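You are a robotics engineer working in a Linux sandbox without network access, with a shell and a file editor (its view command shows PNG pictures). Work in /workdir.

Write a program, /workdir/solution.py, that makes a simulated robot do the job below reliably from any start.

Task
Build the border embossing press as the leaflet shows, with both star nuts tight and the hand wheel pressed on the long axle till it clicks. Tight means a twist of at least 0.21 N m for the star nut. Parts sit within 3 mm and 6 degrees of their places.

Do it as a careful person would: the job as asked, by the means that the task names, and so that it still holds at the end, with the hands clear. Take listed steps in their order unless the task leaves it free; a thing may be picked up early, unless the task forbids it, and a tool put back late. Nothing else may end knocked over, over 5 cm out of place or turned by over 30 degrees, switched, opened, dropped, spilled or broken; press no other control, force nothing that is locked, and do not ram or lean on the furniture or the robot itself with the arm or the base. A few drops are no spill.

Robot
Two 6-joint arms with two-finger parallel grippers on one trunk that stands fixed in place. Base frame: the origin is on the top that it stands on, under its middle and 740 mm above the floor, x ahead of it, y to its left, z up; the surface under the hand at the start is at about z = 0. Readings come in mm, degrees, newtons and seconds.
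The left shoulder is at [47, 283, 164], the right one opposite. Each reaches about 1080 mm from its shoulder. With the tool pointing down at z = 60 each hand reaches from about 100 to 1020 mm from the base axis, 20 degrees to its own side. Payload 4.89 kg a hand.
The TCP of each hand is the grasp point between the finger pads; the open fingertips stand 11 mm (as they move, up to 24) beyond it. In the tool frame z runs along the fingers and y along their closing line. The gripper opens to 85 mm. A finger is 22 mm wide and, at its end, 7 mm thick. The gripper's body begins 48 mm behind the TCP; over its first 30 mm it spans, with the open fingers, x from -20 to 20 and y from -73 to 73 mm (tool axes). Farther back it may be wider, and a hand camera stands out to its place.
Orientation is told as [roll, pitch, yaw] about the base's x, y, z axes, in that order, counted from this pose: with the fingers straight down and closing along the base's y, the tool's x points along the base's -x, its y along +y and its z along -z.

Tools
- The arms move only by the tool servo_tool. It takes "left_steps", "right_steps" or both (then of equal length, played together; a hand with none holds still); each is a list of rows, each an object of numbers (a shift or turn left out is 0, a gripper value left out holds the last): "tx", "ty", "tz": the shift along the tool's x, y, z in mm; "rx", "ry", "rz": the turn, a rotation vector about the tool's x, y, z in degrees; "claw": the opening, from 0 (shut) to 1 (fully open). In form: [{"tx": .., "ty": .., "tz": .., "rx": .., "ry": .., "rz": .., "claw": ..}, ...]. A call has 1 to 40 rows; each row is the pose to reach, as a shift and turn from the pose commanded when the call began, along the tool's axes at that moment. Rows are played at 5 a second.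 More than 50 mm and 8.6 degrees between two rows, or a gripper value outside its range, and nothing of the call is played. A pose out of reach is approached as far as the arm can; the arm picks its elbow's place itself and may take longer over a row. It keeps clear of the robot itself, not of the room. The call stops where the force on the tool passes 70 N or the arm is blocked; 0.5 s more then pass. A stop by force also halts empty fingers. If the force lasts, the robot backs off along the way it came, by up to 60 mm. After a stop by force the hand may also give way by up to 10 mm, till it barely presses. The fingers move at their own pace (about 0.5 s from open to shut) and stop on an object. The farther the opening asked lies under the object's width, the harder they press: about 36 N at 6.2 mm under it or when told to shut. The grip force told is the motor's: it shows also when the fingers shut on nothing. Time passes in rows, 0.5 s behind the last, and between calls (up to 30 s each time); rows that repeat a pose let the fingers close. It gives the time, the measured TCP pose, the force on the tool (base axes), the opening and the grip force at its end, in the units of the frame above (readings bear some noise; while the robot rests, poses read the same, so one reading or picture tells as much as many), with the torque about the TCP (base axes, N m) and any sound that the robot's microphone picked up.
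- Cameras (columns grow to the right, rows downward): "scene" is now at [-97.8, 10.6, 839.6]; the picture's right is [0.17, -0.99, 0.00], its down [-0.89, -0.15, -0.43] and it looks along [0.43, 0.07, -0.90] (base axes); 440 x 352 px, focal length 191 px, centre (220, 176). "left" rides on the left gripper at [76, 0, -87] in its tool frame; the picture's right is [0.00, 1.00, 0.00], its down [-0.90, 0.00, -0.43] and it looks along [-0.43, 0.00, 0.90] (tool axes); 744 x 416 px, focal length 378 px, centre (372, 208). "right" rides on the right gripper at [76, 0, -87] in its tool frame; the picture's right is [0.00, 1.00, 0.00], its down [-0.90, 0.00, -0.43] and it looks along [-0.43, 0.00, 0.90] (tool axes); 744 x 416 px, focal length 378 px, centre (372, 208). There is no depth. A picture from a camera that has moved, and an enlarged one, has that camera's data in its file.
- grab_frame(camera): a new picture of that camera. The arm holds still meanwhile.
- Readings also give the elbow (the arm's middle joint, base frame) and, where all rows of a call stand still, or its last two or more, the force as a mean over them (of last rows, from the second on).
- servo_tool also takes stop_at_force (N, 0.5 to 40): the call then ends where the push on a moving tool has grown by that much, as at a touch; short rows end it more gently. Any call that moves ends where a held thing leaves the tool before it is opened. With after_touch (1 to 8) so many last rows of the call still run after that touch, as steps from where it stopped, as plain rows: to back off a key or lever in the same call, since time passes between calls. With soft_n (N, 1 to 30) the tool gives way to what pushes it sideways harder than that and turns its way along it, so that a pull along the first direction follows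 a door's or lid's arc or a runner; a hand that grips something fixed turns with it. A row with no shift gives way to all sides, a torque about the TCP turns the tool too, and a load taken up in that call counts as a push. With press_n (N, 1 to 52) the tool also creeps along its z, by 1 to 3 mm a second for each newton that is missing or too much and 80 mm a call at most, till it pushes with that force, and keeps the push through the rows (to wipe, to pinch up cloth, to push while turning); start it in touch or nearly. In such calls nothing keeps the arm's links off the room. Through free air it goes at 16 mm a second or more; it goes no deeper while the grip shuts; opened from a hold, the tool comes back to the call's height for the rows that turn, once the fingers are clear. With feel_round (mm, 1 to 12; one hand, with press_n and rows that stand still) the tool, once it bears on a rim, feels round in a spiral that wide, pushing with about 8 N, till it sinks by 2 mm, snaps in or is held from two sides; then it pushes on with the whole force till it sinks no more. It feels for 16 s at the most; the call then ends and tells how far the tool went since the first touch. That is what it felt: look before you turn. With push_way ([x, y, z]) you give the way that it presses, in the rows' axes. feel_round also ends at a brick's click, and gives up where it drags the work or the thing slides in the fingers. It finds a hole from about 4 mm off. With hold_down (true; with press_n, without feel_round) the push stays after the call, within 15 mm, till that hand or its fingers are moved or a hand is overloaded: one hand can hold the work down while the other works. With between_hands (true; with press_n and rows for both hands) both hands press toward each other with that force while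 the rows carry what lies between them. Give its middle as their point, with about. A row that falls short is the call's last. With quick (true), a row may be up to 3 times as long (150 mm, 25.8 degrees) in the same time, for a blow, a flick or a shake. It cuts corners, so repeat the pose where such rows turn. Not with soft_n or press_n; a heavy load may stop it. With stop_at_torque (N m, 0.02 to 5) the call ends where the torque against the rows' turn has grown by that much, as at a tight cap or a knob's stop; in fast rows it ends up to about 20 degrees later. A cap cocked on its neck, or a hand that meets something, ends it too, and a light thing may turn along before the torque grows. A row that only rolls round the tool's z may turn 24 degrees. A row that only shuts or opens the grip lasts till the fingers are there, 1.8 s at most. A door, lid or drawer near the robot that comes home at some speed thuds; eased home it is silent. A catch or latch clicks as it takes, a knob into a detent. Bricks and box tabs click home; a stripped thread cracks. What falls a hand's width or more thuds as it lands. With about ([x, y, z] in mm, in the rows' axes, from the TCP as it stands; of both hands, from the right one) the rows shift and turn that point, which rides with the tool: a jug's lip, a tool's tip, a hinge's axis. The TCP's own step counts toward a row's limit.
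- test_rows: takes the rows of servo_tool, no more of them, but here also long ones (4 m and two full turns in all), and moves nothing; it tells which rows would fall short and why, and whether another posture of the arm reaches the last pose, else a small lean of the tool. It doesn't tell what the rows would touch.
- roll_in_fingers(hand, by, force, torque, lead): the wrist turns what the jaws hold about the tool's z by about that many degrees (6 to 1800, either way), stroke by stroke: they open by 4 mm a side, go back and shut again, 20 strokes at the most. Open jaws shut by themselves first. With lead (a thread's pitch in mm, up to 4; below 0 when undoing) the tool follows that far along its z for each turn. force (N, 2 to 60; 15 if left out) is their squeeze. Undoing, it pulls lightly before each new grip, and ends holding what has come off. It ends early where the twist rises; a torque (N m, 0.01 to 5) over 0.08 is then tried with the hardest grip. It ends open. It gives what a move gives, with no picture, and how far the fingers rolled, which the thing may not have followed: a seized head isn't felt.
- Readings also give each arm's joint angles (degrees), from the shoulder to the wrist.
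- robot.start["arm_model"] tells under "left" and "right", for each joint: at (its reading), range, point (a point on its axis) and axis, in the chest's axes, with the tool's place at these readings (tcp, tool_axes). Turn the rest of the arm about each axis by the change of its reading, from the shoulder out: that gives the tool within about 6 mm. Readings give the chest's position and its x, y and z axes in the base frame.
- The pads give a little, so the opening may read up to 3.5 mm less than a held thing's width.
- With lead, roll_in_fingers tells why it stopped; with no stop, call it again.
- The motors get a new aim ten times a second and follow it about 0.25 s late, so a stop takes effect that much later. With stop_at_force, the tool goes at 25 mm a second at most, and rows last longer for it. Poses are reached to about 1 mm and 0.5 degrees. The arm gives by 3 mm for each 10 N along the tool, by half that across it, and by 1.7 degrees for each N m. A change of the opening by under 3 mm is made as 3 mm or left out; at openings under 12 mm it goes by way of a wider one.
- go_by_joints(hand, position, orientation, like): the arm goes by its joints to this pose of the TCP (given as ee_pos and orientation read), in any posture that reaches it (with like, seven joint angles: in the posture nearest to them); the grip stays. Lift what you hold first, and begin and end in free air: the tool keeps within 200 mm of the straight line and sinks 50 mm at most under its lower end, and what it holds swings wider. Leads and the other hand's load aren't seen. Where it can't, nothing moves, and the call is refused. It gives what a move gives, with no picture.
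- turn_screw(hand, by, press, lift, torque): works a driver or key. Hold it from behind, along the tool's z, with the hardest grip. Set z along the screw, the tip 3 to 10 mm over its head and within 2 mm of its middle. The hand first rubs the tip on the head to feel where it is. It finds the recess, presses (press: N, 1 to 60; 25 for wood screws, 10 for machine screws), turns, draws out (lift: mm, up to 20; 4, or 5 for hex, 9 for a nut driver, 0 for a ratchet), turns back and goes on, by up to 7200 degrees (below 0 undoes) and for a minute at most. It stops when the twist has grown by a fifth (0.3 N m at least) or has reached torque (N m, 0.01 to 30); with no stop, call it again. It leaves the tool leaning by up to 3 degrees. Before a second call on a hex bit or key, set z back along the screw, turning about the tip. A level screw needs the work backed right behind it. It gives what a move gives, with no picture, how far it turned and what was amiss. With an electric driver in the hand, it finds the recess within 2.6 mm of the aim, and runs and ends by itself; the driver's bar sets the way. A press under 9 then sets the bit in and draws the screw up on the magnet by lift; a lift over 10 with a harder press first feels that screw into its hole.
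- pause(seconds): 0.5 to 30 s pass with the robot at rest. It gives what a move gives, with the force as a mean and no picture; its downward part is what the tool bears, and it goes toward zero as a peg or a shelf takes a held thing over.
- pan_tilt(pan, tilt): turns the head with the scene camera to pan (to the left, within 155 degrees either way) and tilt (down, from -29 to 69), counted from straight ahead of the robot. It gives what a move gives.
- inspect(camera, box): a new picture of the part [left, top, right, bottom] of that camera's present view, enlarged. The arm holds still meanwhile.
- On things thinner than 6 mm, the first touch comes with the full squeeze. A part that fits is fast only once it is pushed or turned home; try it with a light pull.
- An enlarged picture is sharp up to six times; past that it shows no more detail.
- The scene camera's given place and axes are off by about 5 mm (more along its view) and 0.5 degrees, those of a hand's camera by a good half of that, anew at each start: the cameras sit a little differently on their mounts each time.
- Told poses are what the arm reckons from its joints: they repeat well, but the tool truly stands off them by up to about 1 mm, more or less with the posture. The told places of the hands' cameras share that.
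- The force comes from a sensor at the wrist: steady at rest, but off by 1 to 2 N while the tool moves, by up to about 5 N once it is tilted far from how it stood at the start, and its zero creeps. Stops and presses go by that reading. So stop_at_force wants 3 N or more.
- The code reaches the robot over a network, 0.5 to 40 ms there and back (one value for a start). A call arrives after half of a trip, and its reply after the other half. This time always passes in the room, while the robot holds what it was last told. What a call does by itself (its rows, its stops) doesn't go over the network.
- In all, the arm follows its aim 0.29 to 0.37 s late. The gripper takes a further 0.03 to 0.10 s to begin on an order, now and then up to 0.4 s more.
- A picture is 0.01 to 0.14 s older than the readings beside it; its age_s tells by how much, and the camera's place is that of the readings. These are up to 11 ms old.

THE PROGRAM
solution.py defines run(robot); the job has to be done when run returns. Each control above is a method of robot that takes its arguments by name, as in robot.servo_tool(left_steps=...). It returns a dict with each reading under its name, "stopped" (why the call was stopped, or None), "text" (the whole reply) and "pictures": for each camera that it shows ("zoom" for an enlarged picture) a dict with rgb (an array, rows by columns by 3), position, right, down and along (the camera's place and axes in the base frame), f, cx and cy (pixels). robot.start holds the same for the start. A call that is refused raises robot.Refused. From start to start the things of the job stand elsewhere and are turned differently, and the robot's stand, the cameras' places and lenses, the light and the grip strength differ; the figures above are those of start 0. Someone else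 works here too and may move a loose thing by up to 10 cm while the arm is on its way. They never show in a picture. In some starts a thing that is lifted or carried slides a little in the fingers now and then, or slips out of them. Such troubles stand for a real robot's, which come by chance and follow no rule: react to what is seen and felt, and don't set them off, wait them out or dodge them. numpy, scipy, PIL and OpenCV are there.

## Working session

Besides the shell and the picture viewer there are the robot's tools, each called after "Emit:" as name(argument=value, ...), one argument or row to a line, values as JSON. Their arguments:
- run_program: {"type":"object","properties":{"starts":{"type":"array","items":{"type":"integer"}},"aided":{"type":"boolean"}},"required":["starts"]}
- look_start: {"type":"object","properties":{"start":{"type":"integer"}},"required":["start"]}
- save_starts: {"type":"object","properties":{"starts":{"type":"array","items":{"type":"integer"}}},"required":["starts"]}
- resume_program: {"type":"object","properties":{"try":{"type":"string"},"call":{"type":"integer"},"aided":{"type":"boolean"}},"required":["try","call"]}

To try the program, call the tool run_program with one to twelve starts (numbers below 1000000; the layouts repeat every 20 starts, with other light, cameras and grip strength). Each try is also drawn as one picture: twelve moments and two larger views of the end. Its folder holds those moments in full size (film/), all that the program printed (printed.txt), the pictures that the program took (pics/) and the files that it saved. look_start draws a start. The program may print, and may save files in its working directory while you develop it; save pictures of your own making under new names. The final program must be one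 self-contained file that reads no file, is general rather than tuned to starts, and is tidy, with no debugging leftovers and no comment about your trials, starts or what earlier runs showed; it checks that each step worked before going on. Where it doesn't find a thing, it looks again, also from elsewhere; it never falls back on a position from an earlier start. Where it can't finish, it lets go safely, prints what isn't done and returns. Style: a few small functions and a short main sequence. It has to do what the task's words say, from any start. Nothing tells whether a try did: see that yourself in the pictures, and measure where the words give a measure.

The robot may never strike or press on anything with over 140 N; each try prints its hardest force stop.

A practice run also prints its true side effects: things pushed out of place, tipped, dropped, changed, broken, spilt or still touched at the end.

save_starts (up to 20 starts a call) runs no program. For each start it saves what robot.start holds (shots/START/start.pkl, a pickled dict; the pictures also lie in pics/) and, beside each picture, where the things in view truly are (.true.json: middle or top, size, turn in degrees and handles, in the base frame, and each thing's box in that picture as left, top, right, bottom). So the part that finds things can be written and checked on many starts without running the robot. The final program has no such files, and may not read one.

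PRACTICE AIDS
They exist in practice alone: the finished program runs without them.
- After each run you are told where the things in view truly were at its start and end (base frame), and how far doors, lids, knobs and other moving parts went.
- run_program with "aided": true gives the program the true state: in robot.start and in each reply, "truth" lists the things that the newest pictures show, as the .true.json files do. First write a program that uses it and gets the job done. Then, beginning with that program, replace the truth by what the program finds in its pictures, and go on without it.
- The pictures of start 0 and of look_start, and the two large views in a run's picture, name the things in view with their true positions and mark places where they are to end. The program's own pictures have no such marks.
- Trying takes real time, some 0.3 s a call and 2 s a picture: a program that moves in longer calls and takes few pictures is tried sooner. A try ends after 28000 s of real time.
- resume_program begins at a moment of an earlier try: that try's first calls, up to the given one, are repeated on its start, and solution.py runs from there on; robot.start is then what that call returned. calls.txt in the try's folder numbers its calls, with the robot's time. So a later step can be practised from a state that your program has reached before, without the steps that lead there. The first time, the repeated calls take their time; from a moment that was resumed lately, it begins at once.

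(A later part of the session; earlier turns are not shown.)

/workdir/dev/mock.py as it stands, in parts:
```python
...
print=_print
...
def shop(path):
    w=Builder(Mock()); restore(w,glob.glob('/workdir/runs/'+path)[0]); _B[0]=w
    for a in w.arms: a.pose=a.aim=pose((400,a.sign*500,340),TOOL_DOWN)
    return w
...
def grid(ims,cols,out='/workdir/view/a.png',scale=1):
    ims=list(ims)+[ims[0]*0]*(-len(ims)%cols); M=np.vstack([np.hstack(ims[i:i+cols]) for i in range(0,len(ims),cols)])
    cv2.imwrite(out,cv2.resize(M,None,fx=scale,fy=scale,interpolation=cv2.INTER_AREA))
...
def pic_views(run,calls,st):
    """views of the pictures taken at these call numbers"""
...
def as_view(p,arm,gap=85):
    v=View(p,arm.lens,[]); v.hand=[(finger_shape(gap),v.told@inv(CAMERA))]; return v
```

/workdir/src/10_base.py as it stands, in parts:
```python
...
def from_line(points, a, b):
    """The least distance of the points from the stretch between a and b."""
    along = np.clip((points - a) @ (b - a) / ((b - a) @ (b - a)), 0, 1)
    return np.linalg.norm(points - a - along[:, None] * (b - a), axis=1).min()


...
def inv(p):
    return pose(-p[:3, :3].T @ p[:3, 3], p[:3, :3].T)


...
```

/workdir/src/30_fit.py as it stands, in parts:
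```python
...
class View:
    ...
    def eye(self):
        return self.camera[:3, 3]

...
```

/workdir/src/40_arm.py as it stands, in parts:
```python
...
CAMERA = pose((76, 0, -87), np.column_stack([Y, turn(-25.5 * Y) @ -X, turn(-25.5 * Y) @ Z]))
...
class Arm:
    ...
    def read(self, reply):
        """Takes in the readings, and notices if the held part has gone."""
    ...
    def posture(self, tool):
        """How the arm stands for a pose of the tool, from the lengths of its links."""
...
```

```bash
cd /workdir; cat src/60_plan.py; sed -n 1,94p src/10_base.py
```

```text
# ---------------------------------------------------------------- planning grasps and routes

APPROACH, RETREAT = 50, 80  # from how far the hand goes in for a part, and how far it draws back from one


class Grasp(NamedTuple):
    """A way to hold a part."""
    hold: np.ndarray  # the tool's pose in the part's axes
    width: float
    cost: float


class Plan(NamedTuple):
    """How a part is to be taken, and where to."""
    arm: Arm
    grasp: Grasp
    tool: np.ndarray         # the tool's pose as it grips
    goal: np.ndarray = None  # the part's pose at the end
    opening: float = None    # the gap on the way in


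def lies_on(upper, lower):
    """Whether lifting one part would lift another."""
    def gap(height):
        return apart(lower.kind.solid, shifted(lower.pose, height * Z), [(upper.kind.solid, upper.pose)])

    return min(gap(height) for height in (5, 10, 20)) < min(gap(0), 0) - 1.5


def wrist_room(posture, obstacles):
    """How far the wrist keeps from the table and the large obstacles."""
    return min([posture.wrist[:, 2].min()] + [solid.clearance(apply(inv(place), posture.wrist)).min()
                                              for solid, place in obstacles if solid.radius > 100]) - 55


def room(arm, tool, gap, obstacles, enough=12):
    """How far the hand and wrist keep from everything; negative where the arm can't take that pose."""
    posture = arm.posture(tool)
    least = posture.slack if posture.slack < 0 else wrist_room(posture, obstacles)
    return least if least < 0 else distance(hand_shape(round(gap)), tool, obstacles, min(least, enough))


def spaces_at(arm, tool, gap, obstacles):
    """Up to 12 each: the arm's slack if that is used up, the wrist's room, and that of the hand with its load."""
    posture, hand = arm.posture(tool), distance(hand_shape(round(gap)), tool, obstacles)
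    if arm.held:
        hand = min(hand, distance(arm.held.kind.solid, tool @ inv(arm.hold), obstacles))
    return np.minimum(12, [posture.slack if posture.slack < 0 else 12, wrist_room(posture, obstacles), hand])


def detours(arm, start, end):
    """Sorts of ways between two poses, the most direct first; each sort has its stops for rising heights."""
    def lifted(tool, height):
        return shifted(tool, max(0, height - tool[2, 3]) * Z)

    def outward(tool):
        away = (tool[:3, 3] - arm.foot) * (1, 1, 0)
        return shifted(tool, max(0, 330 - np.linalg.norm(away)) * unit(unit(away) + 0.3 * X))

    hub = pose((420, (start[1, 3] + end[1, 3]) / 2, 0), tool_axes(-Z, (arm.yaw(start) + arm.yaw(end)) / 2))
    for between, heights in itertools.product(([start, end], [outward(start), outward(end)], [start, hub, end],
                                               [outward(start), hub, outward(end)]),
                                              ((0, 80, 120, 170, 220), (290, 360))):
        yield [[start, between[0], *(lifted(tool, height) for tool in between), between[-1], end] for height in heights]


def clear_ways(arm, start, end, spaces):
    """Lists of poses from start to end along which none of the spaces gets tighter than it was, or than a margin."""
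    def clear(legs, margins):
        best = first
        for tool in (tool for leg in legs for tool in arm.line(*leg, 15)):
            here = spaces(tool)
            if np.any(here < np.minimum(best, margins) - 1):
                return False
            best = np.maximum(best, here)
        return True

    first, last, seen = spaces(start), spaces(end), set()
    for margin, sort in itertools.product((12, 3), detours(arm, start, end)) if last.min() > 0 else ():
        for stops in sort:
            legs = [(a, b) for a, b in zip(stops, stops[1:]) if abs(difference(a, b)).max() > 0.01]
            if np.array(legs).tobytes() in seen:
                break
            if clear(legs, np.minimum(margin, last)):
                seen.add(np.array(legs).tobytes())
                yield [tool for leg in legs for tool in arm.line(*leg) + [leg[1]]] or [end]
                break


def route(arm, end, gap, obstacles, onward=()):
    """Poses that lead the hand and its load clear of everything to a pose, or None.

    The poses in onward have to be in reach from there.
    """
    ways = clear_ways(arm, arm.aim, end, lambda tool: spaces_at(arm, tool, gap, obstacles))
    return next((poses for poses in itertools.islice(ways, 4) if arm.reaches(poses + list(onward))), None)


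@functools.cache
def contacts(kind, index):
    """Points of the two faces that the pads touch in one of a part's grips."""
    line, middle, width = kind.grips[index]
    plane = np.mgrid[-34:34:0.7, -34:34:0.7].reshape(2, -1).T @ swing(Z, line).T[:2] + middle
    faces = [plane + side * (width / 2 - 0.5) * line for side in both(1)]
    return [face[kind.solid.clearance(face) < 0] for face in faces]


@functools.cache
def grasps(kind, index, lean):
    """Ways to take a part in one of its grips, with the tool turned by lean about the closing line."""
    line, middle, width = kind.grips[index]
    pointing = turn(lean * line) @ (X if abs(line[2]) > 0.5 else -Z)
    across, found = np.cross(line, pointing), []
    for depth, aside in itertools.product(range(-8, 13, 2), (0, -4, 4, -8, 8)):
        tip = middle + depth * pointing + aside * across
        covered = min(np.sum((abs((face - tip) @ across) < 10) & (abs((face - tip) @ pointing + 14) < 13))
                      for face in contacts(kind, index))
        found.append((covered, tip, 0.5 * abs(aside) - 0.2 * depth * (kind in THIN)))
    most, result = max(covered for covered, _, _ in found), []
    for (covered, tip, offset), side in itertools.product(found, both(1)):
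        hold = pose(tip - fingertip(width) * pointing, np.column_stack([side * across, side * line, pointing]))
        if covered > 0.3 * most:
            result.append(Grasp(hold, width, 20 * (1 - covered / most) + offset + 3 * index))
    return result


def cheapest(options, rate):
    """Yields options, given as (cost, option), by rising cost.

    rate(option) is called only as needed; it gives a further cost and the completed option, or None.
    """
    queue = [(cost, i, option, False) for i, (cost, option) in enumerate(options)]
    heapq.heapify(queue)
    while queue:
        cost, i, option, rated = heapq.heappop(queue)
        if rated:
            yield option
        elif rating := rate(option):
            heapq.heappush(queue, (cost + rating[0], i, rating[1], True))


def awkwardness(arm, tool):
    """A cost for a leaning tool, a cramped arm and a reach across to the other side."""
    posture = arm.posture(tool)
    return (angle(tool[:3, 2], -Z) ** 2 / 150 + abs(posture.twist) / 60 + max(0, 40 - posture.slack) / 4
            + max(0, 10 - posture.slack) + max(0, -arm.sign * tool[1, 3]) / 15)


def tightness(space):
    """A cost for passing close to things."""
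    return 3 * max(0, 3.5 - space) ** 2


def lift_way(arm, tool):
    """The shift that lifts a part: straight up, or back along the tool where the arm is too cramped for that."""
    return APPROACH * (Z if arm.posture(shifted(tool, APPROACH * Z)).slack > 0 else -tool[:3, 2])


def rate_pick(plan, kind, obstacles, clutter):
    """The cost of how closely the hand passes things as it takes a part, and the plan with its opening."""
    arm, (hold, width, _), aloft = plan.arm, plan.grasp, pose(500 * Z)
    shut = min(room(arm, shifted(plan.tool, by), width, obstacles, 4) for by in (0, lift_way(arm, plan.tool)))
    if shut > 1 and distance(hand_shape(round(width + 5)), aloft @ hold, [(kind.solid, aloft)]) > 1.5:
        for spare in (16, 9):
            space = min(room(arm, backed(plan.tool, by), width + spare, obstacles, shut) for by in (0, 15, APPROACH))
            if space > 1:
                brushing = max(0, 5 - distance(hand_shape(round(width + spare)), shifted(plan.tool, 5 * Z), clutter, 5))
                return tightness(space) + (16 - spare) / 2 + 2 * brushing, plan._replace(opening=width + spare)
    return None


def room_to_release(arm, tool, width, obstacles):
    """How far the hand keeps from everything as it opens and draws back."""
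    return min(room(arm, backed(tool, by), width + spare, obstacles, 4) for by, spare in ((0, 0), (0, 8), (30, 8)))


def picks(arms, thing, indices, leans):
    """All the ways of both arms to take a part that aren't far out of the question, as (cost, plan)."""
    kind = thing.kind
    for alike, index, lean in itertools.product(kind.alike, indices, leans):
        place = thing.pose @ alike
        for grasp in grasps(kind, index, lean):
            tool = place @ grasp.hold
            if tool[2, 2] < -0.4 and abs(tool[2, 1]) < 0.6:
                failures = sum(abs(tool[:3, 1] @ old[:3, 1]) > 0.9 and tool[:3, 2] @ old[:3, 2] > 0.98
                               and np.linalg.norm(tool[:3, 3] - old[:3, 3]) < 30 for old in thing.tried)
                yield from ((grasp.cost + 12 * failures, Plan(arm, grasp, tool)) for arm in arms)


def leaning_cost(plan, up):
    """A cost for a tool that leans as it takes a part, or as it puts it down with that side up."""
    return (angle(plan.tool[:3, 2], -Z) ** 2 + angle(plan.grasp.hold[:3, 2], -up) ** 2) / 150


def fitting_plans(arms, bench, thing, seat):
    """Plans that take a part from where it lies straight to its seat, the best first."""
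    kind, obstacles = thing.kind, bench.obstacles(thing)
    goals = [bench.frame @ pose(seat.middle, spin) for spin in (turns(Z, 8) if kind is NUT else [np.eye(3)])]

    def rate(plan):
        arm, (hold, width, _) = plan.arm, plan.grasp
        goal = min(goals, key=lambda goal: awkwardness(arm, goal @ hold))
        pick = rate_pick(plan._replace(goal=goal), kind, obstacles, bench.clutter)
        if pick and (space := room_to_release(arm, goal @ hold, width, obstacles)) > 1:
            return pick[0] + tightness(space) + awkwardness(arm, plan.tool) + awkwardness(arm, goal @ hold), pick[1]
        return None

    return cheapest([(cost + leaning_cost(plan, Z), plan) for cost, plan in picks(arms, thing, [0], seat.leans)
                     if kind is not NUT or abs(plan.grasp.hold[1, 3]) < 1], rate)


def righting_cost(arm, place, obstacles):
    """How awkward it is to come at a part from its top, where it lies on its side."""
    if abs(place[2, 2]) > 0.5:
        return 0
    pointing = -unit(place[:3, 2] + Z)
    line = unit(np.cross(pointing, Z))
    tool = backed(pose(place[:3, 3], np.column_stack([np.cross(line, pointing), line, pointing])), 40)
    return awkwardness(arm, tool) + 50 * (room(arm, tool, 50, obstacles, 1) < 0)


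def resting_place(arm, bench, kind, grasp, up, obstacles):
    """A pose on a free part of the board where this grasp can set a part down with that side up, or None."""
    def is_roomy(tool):
        return (room_to_release(arm, tool, grasp.width, obstacles) > 1.5
                and room(arm, backed(tool, RETREAT), FULL_GAP, obstacles) > 8)

    level = swing(up, Z)
    height = BOARD_TOP - (kind.solid.corners @ level.T)[:, 2].min()
    goals = [pose((*spot, height), turn(yaw * Z) @ level) for spot in bench.free_spots(arm, kind)
             for yaw in range(0, 360, 30)]
    goals.sort(key=lambda goal: awkwardness(arm, goal @ grasp.hold) + righting_cost(arm, goal, obstacles))
    return next((goal for goal in goals[:16] if is_roomy(goal @ grasp.hold)), None)


def staging_plans(arms, bench, thing):
    """Plans that set a part down in the open: first those that leave it more upright, then those that don't."""
    kind, obstacles = thing.kind, bench.obstacles(thing)
    tipped = min(angle((thing.pose @ alike)[:3, 2], Z) for alike in kind.alike)
    ups = [alike[:3, :3] @ up for up in resting_ups(kind) for alike in kind.alike if up[2] < 0.99]

    def rate(option):
        plan, up = option
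        pick = rate_pick(plan, kind, obstacles, bench.clutter)
        if pick and (goal := resting_place(plan.arm, bench, kind, plan.grasp, up, obstacles)) is not None:
            space = room_to_release(plan.arm, goal @ plan.grasp.hold, plan.grasp.width, obstacles)
            return pick[0] + tightness(space) + awkwardness(plan.arm, plan.tool), pick[1]._replace(goal=goal)
        return None

    takes = list(picks(arms, thing, range(len(kind.grips)), range(0, 360, 15)))
    for group in ([Z] + [up for up in ups if angle(up, Z) < tipped - 45],
                  [up for up in ups if abs(angle(up, Z) - tipped) <= 45]):
        yield from cheapest([(cost + leaning_cost(plan, up) + angle(up, Z), (plan, up))
                             for cost, plan in takes for up in group if angle(plan.grasp.hold[:3, 2], -up) < 65], rate)


def pushes(arms, thing, by, obstacles):
    """The arms and tool poses from which shut fingers can push a part along by that shift."""
    solid, way = thing.kind.solid, unit(by)
    low = np.r_[thing.pose[:2, 3], apply(thing.pose, solid.corners)[:, 2].min() + 3.5]
    tools = [backed(pose(low, tool_axes(pointing, np.degrees(np.arctan2(way[1], way[0])) + yaw)), fingertip(0))
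             for pointing in (-Z, *unit(circle(0.3, -Z, sides=4))) for yaw in range(0, 360, 90)]
    for arm, tool in sorted(itertools.product(arms, tools), key=lambda option: awkwardness(*option)):
        while apart(hand_shape(0), tool, [(solid, thing.pose)]) < 4:
            tool = shifted(tool, -3 * way)
        if all(room(arm, shifted(tool, step), 0, obstacles) > 1.5 for step in np.linspace(0 * by, by, 10)):
            yield arm, tool, by


def pushing_plans(arms, bench, thing):
    """Ways to push a part out into the open, as (arm, tool, shift); those that free it best first."""
    solid, obstacles, place = thing.kind.solid, bench.obstacles(thing), shifted(thing.pose, 3 * Z)
    now = apart(solid, place, obstacles[1:], 40)
    gains = [(apart(solid, shifted(place, by), obstacles[1:], 40) - length / 20, by)
             for length in (40, 90, 150) for by in circle(length, sides=36)]
    for gain, by in sorted(gains, key=lambda option: -option[0]):
        if gain > now and all(apart(solid, shifted(place, step), obstacles) > min(now, 0) - 1
                              for step in np.linspace(0 * by, by, 10)):
            yield from itertools.islice(pushes(arms, thing, by, obstacles), 2)


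"""Builds the border embossing press with two arms and their hand cameras.

Every part has a model of its shape, which is fitted to the edges in the pictures. The parts are built in one by
one in the leaflet's order (SEATS); each is measured in the fingers before it goes in and looked at again once it
is let go. A part that has slipped or been moved is searched for and taken anew.

Lengths are in mm, angles in degrees, and a pose is a 4 x 4 matrix in the base frame.
"""
import collections
import functools
import heapq
import itertools
from typing import NamedTuple

import cv2
import numpy as np
from scipy.optimize import least_squares
from scipy.spatial import ConvexHull, KDTree
from scipy.spatial.transform import Rotation

X, Y, Z = np.eye(3)


class Trouble(Exception):
    """A step did not go as planned."""


# ---------------------------------------------------------------- poses

def unit(v):
    v = np.asarray(v, float)
    return v / (np.linalg.norm(v, axis=-1, keepdims=True) + 1e-12)


def turn(vector):
    """The rotation matrix of a rotation vector."""
    return cv2.Rodrigues(np.radians(np.asarray(vector, float)))[0]


def turn_vector(rotation):
    return Rotation.from_matrix(rotation).as_rotvec(degrees=True)


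def angle(a, b):
    return np.degrees(np.arccos(np.clip(unit(a) @ unit(b), -1, 1)))


def swing(a, b):
    """The least rotation that takes direction a to direction b."""
    axis = np.cross(unit(a), unit(b))
    if np.linalg.norm(axis) < 1e-6:
        axis = np.cross(a, X if abs(unit(a)[0]) < 0.9 else Y)
    return turn(unit(axis) * angle(a, b))


def from_line(points, a, b):
    """The least distance of the points from the stretch between a and b."""
    along = np.clip((points - a) @ (b - a) / ((b - a) @ (b - a)), 0, 1)
    return np.linalg.norm(points - a - along[:, None] * (b - a), axis=1).min()


def pose(position=(0, 0, 0), rotation=np.eye(3)):
    result = np.eye(4)
    result[:3, :3], result[:3, 3] = rotation, position
    return result


def inv(p):
    return pose(-p[:3, :3].T @ p[:3, 3], p[:3, :3].T)


def apply(p, points):
    return np.asarray(points, float) @ p[:3, :3].T + p[:3, 3]


def shifted(p, by):
    return pose(p[:3, 3] + by, p[:3, :3])


def backed(tool, by):
    """The tool's pose, drawn back along its fingers."""
    return shifted(tool, -by * tool[:3, 2])


def difference(a, b):
    """The shift and the turn (base axes) that lead from pose a to pose b."""
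    return np.r_[b[:3, 3] - a[:3, 3], turn_vector(b[:3, :3] @ a[:3, :3].T)]


def nudged(p, by):
    """The pose after a shift and a turn, given as by difference()."""
    return pose(p[:3, 3] + by[:3], turn(by[3:]) @ p[:3, :3])
```

```bash
cd /workdir; cat src/30_fit.py; cat src/35_search.py
```

```text
# ---------------------------------------------------------------- fitting shapes to pictures

class Lens:
    """What has been found out about one hand's camera; all its views share it."""

    def __init__(self):
        self.mount = np.eye(4)   # how it truly sits, relative to where it is told to be
        self.blue = np.zeros(3)  # the board's colour in it


class View:
    """A picture with its camera's pose, and the hands' own parts that hide some of it."""

    def __init__(self, picture, lens, hand):
        axes = np.column_stack([picture[key] for key in ("right", "down", "along")])
        self.told = pose(picture["position"], Rotation.from_matrix(axes).as_matrix())
        self.shift = np.eye(4)  # a correction for this one picture
        self.focal, self.centre = picture["f"], np.array([picture["cx"], picture["cy"]]) - 0.5
        self.rgb = np.asarray(picture["rgb"])
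        self.size = np.array(self.rgb.shape[1::-1])
        self.lens, self.hand = lens, list(hand)
        self.blurs = {}

    @property
    def camera(self):
        return self.shift @ self.told @ self.lens.mount

    @property
    def eye(self):
        return self.camera[:3, 3]

    def project(self, points):
        local = apply(inv(self.camera), points)
        return self.centre + self.focal * local[..., :2] / np.maximum(local[..., 2:], 1)

    def shows(self, points, margin=2):
        pixels = self.project(points)
        return np.all((pixels > margin) & (pixels < self.size - 1 - margin), axis=-1)

    def sees(self, points, things):
        """Which of the points are in the picture and not behind the fingers or the things."""
        return self.shows(points) & ~hidden(points, self.eye, self.hand + list(things))

    def scale(self, point):
        """Pixels per mm at that point."""
        return self.focal / max(apply(inv(self.camera), point)[2], 1)

    def hues(self):
        """Warmth, greenness and brightness of each pixel."""
        red, green, blue = cv2.split(cv2.GaussianBlur(np.log(self.rgb.astype(np.float32) + 8), (0, 0), 1))
        return np.dstack([red - blue, green - (red + blue) / 2, (red + green + blue) / 3])

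    def tones(self, blur):
        """The picture's logarithmic colours, blurred by about so many pixels."""
        blur = 0.7 * 1.5 ** round(np.log(max(blur, 0.7) / 0.7) / np.log(1.5))
        if blur not in self.blurs:
            self.blurs[blur] = cv2.GaussianBlur(np.log(self.rgb.astype(np.float32) + 25), (0, 0), blur)
        return self.blurs[blur]

    def outline(self, things, grow=0):
        """A mask of the pixels that the things, as (solid, pose), cover."""
        mask = np.zeros(self.size[::-1], np.uint8)
        for solid, place in things:
            for piece in solid.pieces:
                points = apply(place, piece)
                if apply(inv(self.camera), points)[:, 2].min() > 5:
                    pixels = (self.project(points).clip(-20000, 20000) * 16).astype(np.int32)
                    cv2.fillConvexPoly(mask, cv2.convexHull(pixels), 1, shift=4)
        return cv2.dilate(mask, np.ones((2 * grow + 1,) * 2, np.uint8)) > 0


def sample(image, pixels):
    pixels = pixels.astype(np.float32)
    return cv2.remap(image, pixels[..., 0], pixels[..., 1], cv2.INTER_LINEAR, borderMode=cv2.BORDER_REPLICATE)


def visible_edges(view, solid, place, others=()):
    """The edge points in sight: place, direction, the outward way across the edge, and weight."""
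    point, along, n1, n2, length, sharp = solid.edges
    eye = apply(inv(place), view.eye)
    sight = unit(eye - point)
    face1, face2 = np.sum(n1 * sight, axis=1), np.sum(n2 * sight, axis=1)
    rim = face1 * face2 <= 0
    across = np.cross(along, sight)
    foreshortening = np.linalg.norm(across, axis=1)
    across = unit(across) * np.where(np.sum(across * (n1 + n2), axis=1) < 0, -1, 1)[:, None]
    world = apply(place, point)
    index = np.flatnonzero((rim | sharp & (face1 > 0.12) & (face2 > 0.12)) & (foreshortening > 0.25)
                           & view.shows(world))
    index = index[~solid.hides(point[index] + 0.1 * unit(n1 + n2)[index], eye)]
    for other, where in list(others) + view.hand:
        back = inv(where)
        index = index[~other.hides(apply(back, world[index]), apply(back, view.eye))]
    weight = length * foreshortening * np.where(rim, 1, 0.5)
    return world[index], along[index] @ place[:3, :3].T, across[index] @ place[:3, :3].T, weight[index]


def match_edges(view, solid, place, reach, others=()):
    """For each edge point in sight, how far across it the picture's edge lies and how clear that is."""
    point, along, across, weight = visible_edges(view, solid, place, others)
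    if not len(point):
        return point, across, weight, weight, weight
    scale = view.scale(place[:3, 3])
    reach = max(reach, 2.5 / scale)
    tones = view.tones(reach * scale / 6)
    offsets = np.linspace(-reach, reach, 21)
    line = point[:, None] + offsets[:, None] * across[:, None]
    profile = np.mean([sample(tones, view.project(line + k * along[:, None])) for k in (-0.5, 0, 0.5)], axis=0)
    slope = np.linalg.norm(profile[:, 2:] - profile[:, :-2], axis=2) * 2.5
    before, here, after = slope[:, :-2], slope[:, 1:-1], slope[:, 2:]
    clear = np.where((here >= before) & (here > after), here / (here + 0.15), 0)
    best = np.argmax(clear * np.exp(-(offsets[2:-2] / reach) ** 2), axis=1)
    before, here, after, clear = (v[np.arange(len(best)), best] for v in (before, here, after, clear))
    fine = ((after - before) / (4 * here - 2 * before - 2 * after + 1e-9)).clip(-0.5, 0.5)
    return point, across, offsets[2 + best] + fine * reach / 10, clear, weight


def edge_equations(view, solid, place, reach, others=()):
    """Weighted linear equations of the small move that brings a solid's edges onto the picture's."""
    point, across, miss, clear, weight = match_edges(view, solid, place, reach, others)
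    weight = np.sqrt(weight * clear ** 2 / (1 + (3 * miss / max(reach, 0.6)) ** 2))
    return np.c_[across, np.radians(np.cross(point - place[:3, 3], across))] * weight[:, None], miss * weight


def refine(views, solid, place, others=(), reaches=(4, 3, 2, 2, 2, 1.3, 1.3, 0.8, 0.8), prior=None, firmness=None):
    """Moves a pose till the solid's edges lie on the pictures'; firmness ties it to the prior pose."""
    for reach in reaches:
        equations = [edge_equations(view, solid, place, reach, others) for view in views]
        matrix = [e[0] for e in equations] + [np.diag([0.3] * 3 + [0.1] * 3)]
        target = [e[1] for e in equations] + [np.zeros(6)]
        if prior is not None:
            matrix.append(firmness)
            target.append(firmness @ difference(place, prior))
        place = nudged(place, np.linalg.lstsq(np.vstack(matrix), np.concatenate(target), rcond=None)[0])
    return place


def agreement(views, solid, place, others=()):
    """The share of the solid's edges in sight that the pictures show, and their length."""
    found = total = 0
    for view in views:
        _, _, miss, clear, weight = match_edges(view, solid, place, 1.2, others)
        slack = max(0.5, 0.8 / view.scale(place[:3, 3]))
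        found += weight @ (np.minimum(1, clear / 0.5) ** 2 * np.exp(-(miss / slack) ** 2))
        total += weight.sum()
    return found / (total + 1e-9), total


# ---------------------------------------------------------------- searching pictures for a pose

class Match(NamedTuple):
    """How well a kind of part fits the pictures in a pose."""
    quality: float
    kind: Kind = None
    pose: np.ndarray = None


NO_MATCH = Match(0)


def best_of(matches):
    return max(matches, key=lambda match: match.quality)


class Patch:
    """The edges around a point as one view shows them, sorted by direction, for trying out many poses."""

    BINS = 12

    def __init__(self, view, middle, radius, slack):
        self.view, self.middle, self.cell = view, middle, max(0.9, radius / 36)
        self.axes = swing(Z, middle - view.eye)
        self.half, span = int((1.3 * radius + slack) / self.cell) + 2, int(slack / self.cell)
        grid = np.mgrid[-self.half:self.half + 1, -self.half:self.half + 1].transpose(1, 2, 0) * self.cell
        tones = sample(view.tones(0.6 * self.cell * view.scale(middle)), view.project(middle + grid @ self.axes.T[:2]))
        du, dv = np.gradient(tones, axis=(0, 1))
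        tensor = np.sum((du + 1j * dv) ** 2, axis=2)
        strength = np.abs(tensor) / (np.abs(tensor) + 0.04 ** 2)
        ways = np.arange(self.BINS)[:, None, None] * 2 * np.pi / self.BINS
        self.maps = (strength * np.exp(2.5 * (np.cos(np.angle(tensor) - ways) - 1))).astype(np.float32).ravel()
        self.shifts = np.mgrid[-span:span + 1, -span:span + 1].reshape(2, -1).T
        self.limit = self.half - span

    def best_shift(self, solid, rotation):
        """How well the solid, turned so, fits at its best place, and the line of sight to that place."""
        point, _, across, weight = visible_edges(self.view, solid, pose(self.middle, rotation))
        sight, side = (point - self.view.eye) @ self.axes, 2 * self.half + 1
        flat = sight[:, :2] / sight[:, 2:] * np.linalg.norm(self.middle - self.view.eye) / self.cell
        u, v = (flat.round().astype(int).clip(-self.limit, self.limit) + self.half).T
        way = np.angle(across @ self.axes[:, 0] + 1j * (across @ self.axes[:, 1])) / np.pi * self.BINS
        index = (way.round().astype(int) % self.BINS * side + u) * side + v
        scores = weight @ (self.maps[index[:, None] + self.shifts @ (side, 1)] - 0.4)
        best = np.argmax(scores)
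        return scores[best], unit(self.middle + self.axes[:, :2] @ self.shifts[best] * self.cell - self.view.eye)


def crossing(eyes, rays, near):
    """The point closest to the lines of sight."""
    across = [np.eye(3) - np.outer(ray, ray) for ray in rays] + [np.diag([1e-4, 1e-4, 0.02])]
    return np.linalg.solve(sum(across), sum(m @ p for m, p in zip(across, [*eyes, near])))


def distinct(rotations, kind, least):
    """The indices of the rotations that look at least so many degrees different from those kept before them."""
    alike, kept, seen = np.array([a[:3, :3] for a in kind.alike]), [], np.zeros((0, 9))
    for i, rotation in enumerate(rotations):
        if not np.any(seen @ rotation.ravel() > 1 + 2 * np.cos(np.radians(least))):
            kept.append(i)
            seen = np.vstack([seen, (rotation @ alike).reshape(-1, 9)])
    return kept


@functools.cache
def resting_ups(kind):
    """The directions in a part that point up when it lies stably on a level top."""
    hull, pieces, faces = ConvexHull(kind.solid.corners), kind.solid.pieces, []
    middle = np.average([piece.mean(axis=0) for piece in pieces], 0, [ConvexHull(piece).volume for piece in pieces])
    for *normal, offset in np.unique(hull.equations.round(4), axis=0):
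        foot = middle - (middle @ normal + offset) * np.array(normal)
        if np.all(hull.equations[:, :3] @ foot + hull.equations[:, 3] < 0.02):
            faces.append(-unit(normal))
    ups = []
    for up in sorted(faces, key=lambda up: -up[2]):
        if all(angle(a[:3, :3] @ up, other) > 10 for a in kind.alike for other in ups):
            ups.append(up)
    return ups


@functools.cache
def attitudes(kind, leaning):
    """Rotations to try: those of a part that lies level, or all that it can have when it leans on something."""
    rotations = Rotation.random(12000, 0).as_matrix() if leaning else [
        turn(yaw * Z) @ swing(up, Z) for up in resting_ups(kind) for yaw in range(0, 360, 10)]
    return [rotations[i] for i in distinct(rotations, kind, 13 if leaning else 8)]


def fit_quality(views, solid, place, others=()):
    """Evidence for a pose: the length of edges found, less a share of those looked for."""
    share, length = agreement(views, solid, place, others)
    return (share - 0.4) * length


def search(views, kind, middle, rotations, others=(), tries=5):
    """The best fitting pose of a part near a point, out of the given rotations."""
    def guess(rotation):
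        scores, rays = zip(*(patch.best_shift(solid, rotation) for patch in patches))
        point = crossing([view.eye for view in views], rays, middle)
        miss = max(np.linalg.norm(np.cross(point - view.eye, ray)) for view, ray in zip(views, rays))
        return Match(sum(scores) - 4 * max(0, miss - 1.5), kind, pose(point, rotation))

    def climb(best):
        for step in (6, 6, 6, 3):
            best = best_of([best] + [guess(turn(by * axis) @ best.pose[:3, :3])
                                     for axis in (X, Y, Z) for by in both(step)])
        return best

    solid = kind.solid
    patches = [Patch(view, middle, solid.radius, 6 + 0.3 * solid.radius) for view in views]
    guesses = sorted(map(guess, rotations), key=lambda match: -match.quality)[:8 * tries]
    guesses = [guesses[i] for i in distinct([match.pose[:3, :3] for match in guesses], kind, 25)[:tries]]
    reaches = np.array([3, 2.5, 2, 1.5, 1.2, 0.8, 0.8]) * patches[0].cell
    fits = [refine(views, solid, match.pose, others, reaches) for match in guesses + list(map(climb, guesses[:2]))]
    fits.sort(key=lambda place: -fit_quality(views, solid, place, others))
    return max((refine(views, solid, place, others, (2, 2, 2, 1.3, 0.8, 0.8)) for place in fits[:2]),
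               key=lambda place: fit_quality(views, solid, place, others))


def settled(views, kind, start, others, firmness):
    """The fit nearest to a pose, to which firmness ties it."""
    place = refine(views, kind.solid, start, others, prior=start, firmness=firmness)
    return Match(agreement(views, kind.solid, place, others)[0], kind, place)


def track(views, kind, guess, tool_axes, others):
    """The match of a part that may have slid or pivoted between the pads since it was at the guess."""
    firmness = np.c_[np.zeros((3, 3)), np.diag([1.2, 0.4, 1.2]) @ tool_axes.T]
    pivoted = [turn(by * tool_axes[:, 1]) @ guess[:3, :3] for by in range(-48, 49, 8)]
    pivoted += [guess[:3, :3] @ turn(by * Z) for by in range(-24, 25, 8) if kind is NUT]
    match = settled(views, kind, guess, others, firmness)
    starts = [search(views, kind, guess[:3, 3], pivoted, others, tries=2)]
    starts += [shifted(guess, -by * Z) for by in (4, 8, 12, 16, 20) if match.quality < 0.7]
    slid = best_of(settled(views, kind, start, others, firmness) for start in starts)
    match = slid if slid.quality > max(match.quality + 0.06, 0.5) else match
    return match._replace(pose=kind.spun_like(match.pose, guess)) if kind in ROLLERS else match


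def recentred(view, solid, guess, slack):
    """The pose, moved across the line of sight to where the solid fits the picture best."""
    ray = Patch(view, guess[:3, 3], solid.radius, slack).best_shift(solid, guess[:3, :3])[1]
    return pose(view.eye + ray * np.linalg.norm(guess[:3, 3] - view.eye), guess[:3, :3])


def frame_seen(view, guess):
    """The frame's pose in the axes of one view's camera."""
    starts = [guess, recentred(view, FRAME, guess, 14)]
    starts.append(refine([view], FRAME, starts[1], reaches=(8, 6, 6, 5)))
    fits = [refine([view], FRAME, start) for start in starts]
    return inv(view.camera) @ max(fits, key=lambda place: fit_quality([view], FRAME, place))


def calibrate(views, guess):
    """The camera's true seat on its mount and the frame's pose, from views with the hand held differently."""
    seen = [frame_seen(view, guess) for view in views]

    def misfit(x):
        mount, frame = nudged(np.eye(4), x[:6]), nudged(guess, x[6:])
        errors = [difference(view.told @ mount @ one, frame) / (0.3, 0.3, 0.3, 0.1, 0.1, 0.1)
                  for view, one in zip(views, seen)]
        return np.r_[np.ravel(errors), x[:3] / 3, x[3:6] / 0.4, (frame[2, 3] - BOARD_TOP) / 0.3]

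    x = least_squares(misfit, np.zeros(12), loss="soft_l1").x
    return nudged(np.eye(4), x[:6]), nudged(guess, x[6:])
```

```bash
cd /workdir; cat > /tmp/t1.py <<'E'
exec(open('/workdir/dev/mock.py').read())
w=shop('047_start161/state_7.pkl')
st=w.arms[1]
calls=[332,338,350,355,406,411,468,473]
d='/workdir/runs/047_start161'
cs=[int(l.split()[0]) for l in open(d+'/calls.txt') if l.split()[-1] in('inspect','grab_frame')]
print([c for c in cs if 326<c<480])
ps=pic_views('047_start161',[c for c in cs if 326<c<480],None)
cc=[c for c in cs if 326<c<480]
ims=[]
for c,p in zip(cc,ps):
    v=as_view(p,st); tool=v.told@inv(CAMERA)
    tgt=np.array([178.6,-449.2,12.8])
    if np.linalg.norm(v.eye-tgt)<430 and p['f']>500:
        po=st.posture(tool); heading=np.radians(po.heading)
        left=np.array([-np.sin(heading),np.cos(heading),0]); aside=st.sign*left
        shoulder=st.foot-137*aside; elbow=po.elbow-130*aside; knee=po.wrist[4]
        line=np.linspace(v.eye,tgt,30)
        print(c,v.eye.round(),'slack',round(po.slack),'upper',round(from_line(line,shoulder,elbow)),'sh',round(from_line(line,st.foot,shoulder)),'foot',round(from_line(line,st.foot,st.foot-80*Z)),'fore',round(from_line(line,po.elbow,knee+126*aside)), shoulder.round(), elbow.round())
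        ims.append(cv2.resize(v.rgb[::-1,::-1,::-1],(496,277)))
grid(ims,3)
E
OMP_NUM_THREADS=1 python /tmp/t1.py
for k in "brass block" "white block" "black block" "rubber roller" "pattern roller" "feed tray" "top plate" "star nut" "hand wheel"; do echo -n "$k: "; cat runs/04[3-7]_*/log.txt 2>/dev/null | grep "examined $k 2" | awk '{print $6}' | sort -n | awk '{a[NR]=$1} END{for(i=1;i<=12&&i<=NR;i++) printf "%s ",a[i]; print "... median",a[int(NR/2)],NR}'; done
```

```text
[332, 338, 341, 344, 347, 350, 355, 362, 365, 371, 374, 377, 380, 386, 389, 392, 397, 400, 403, 406, 411, 417, 420, 425, 428, 431, 434, 437, 440, 443, 448, 451, 454, 459, 462, 465, 468, 473]
332 [ 344. -354.  241.] slack 30 upper 189 sh 177 foot 141 fore 267 [ 110. -292.  164.] [-138. -195.  495.]
338 [  92. -602.  391.] slack 7 upper 13 sh 8 foot 118 fore 274 [ 146. -527.  164.] [ 459. -275.  304.]
350 [ 343. -353.  238.] slack 29 upper 189 sh 178 foot 141 fore 267 [ 110. -292.  164.] [-139. -196.  495.]
355 [  93. -603.  389.] slack 3 upper 14 sh 6 foot 118 fore 272 [ 154. -519.  164.] [ 443. -245.  314.]
371 [ 247. -194.  341.] slack 38 upper 177 sh 154 foot 131 fore 280 [  40. -284.  164.] [-277. -331.  444.]
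374 [  20. -207.  300.] slack 13 upper 127 sh 93 foot 83 fore 244 [ -42. -328.  164.] [-276. -587.  405.]
377 [ 247. -198.  318.] slack 35 upper 174 sh 155 foot 131 fore 279 [  44. -284.  164.] [-280. -323.  437.]
380 [  19. -211.  278.] slack 1 upper 121 sh 94 foot 82 fore 243 [ -41. -327.  164.] [-282. -589.  396.]
406 [ 343. -356.  248.] slack 32 upper 187 sh 176 foot 141 fore 267 [ 111. -293.  164.] [-139. -192.  493.]
411 [  92. -604.  397.] slack 4 upper 15 sh 7 foot 118 fore 273 [ 152. -521.  164.] [ 444. -254.  320.]
468 [ 344. -354.  241.] slack 31 upper 190 sh 178 foot 141 fore 267 [ 109. -292.  164.] [-139. -196.  495.]
473 [  92. -602.  391.] slack 8 upper 13 sh 10 foot 118 fore 275 [ 144. -528.  164.] [ 461. -281.  304.]
brass block: 0 0 0.76 0.84 0.85 0.85 0.85 0.86 0.86 0.86 0.87 0.87 ... median 0.91 61
white block: 0 0.76 0.8 0.81 0.84 0.85 0.86 0.88 0.88 0.88 0.89 0.89 ... median 0.92 55
black block: 0.51 0.6 0.61 0.61 0.61 0.62 0.63 0.63 0.64 0.64 0.66 0.66 ... median 0.87 65
rubber roller: 0.68 0.68 0.69 0.69 0.71 0.71 0.72 0.73 0.73 0.73 0.73 0.73 ... median 0.73 23
pattern roller: 0.68 0.69 0.69 0.7 0.7 0.7 0.7 0.71 0.71 0.71 0.72 0.72 ... median 0.72 23
feed tray: 0.67 0.71 0.73 0.74 0.77 0.77 0.79 0.8 0.81 0.82 0.82 0.82 ... median 0.87 56
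top plate: 0.76 0.79 0.79 0.8 0.81 0.81 0.82 0.82 0.82 0.82 0.83 0.84 ... median 0.83 23
star nut: 0.67 0.7 0.73 0.74 0.74 0.76 0.79 0.79 0.8 0.82 0.82 0.82 ... median 0.84 57
hand wheel: 0.75 0.78 0.79 0.79 0.8 0.8 0.8 0.82 0.83 0.83 0.84 0.84 ... median 0.84 25
```

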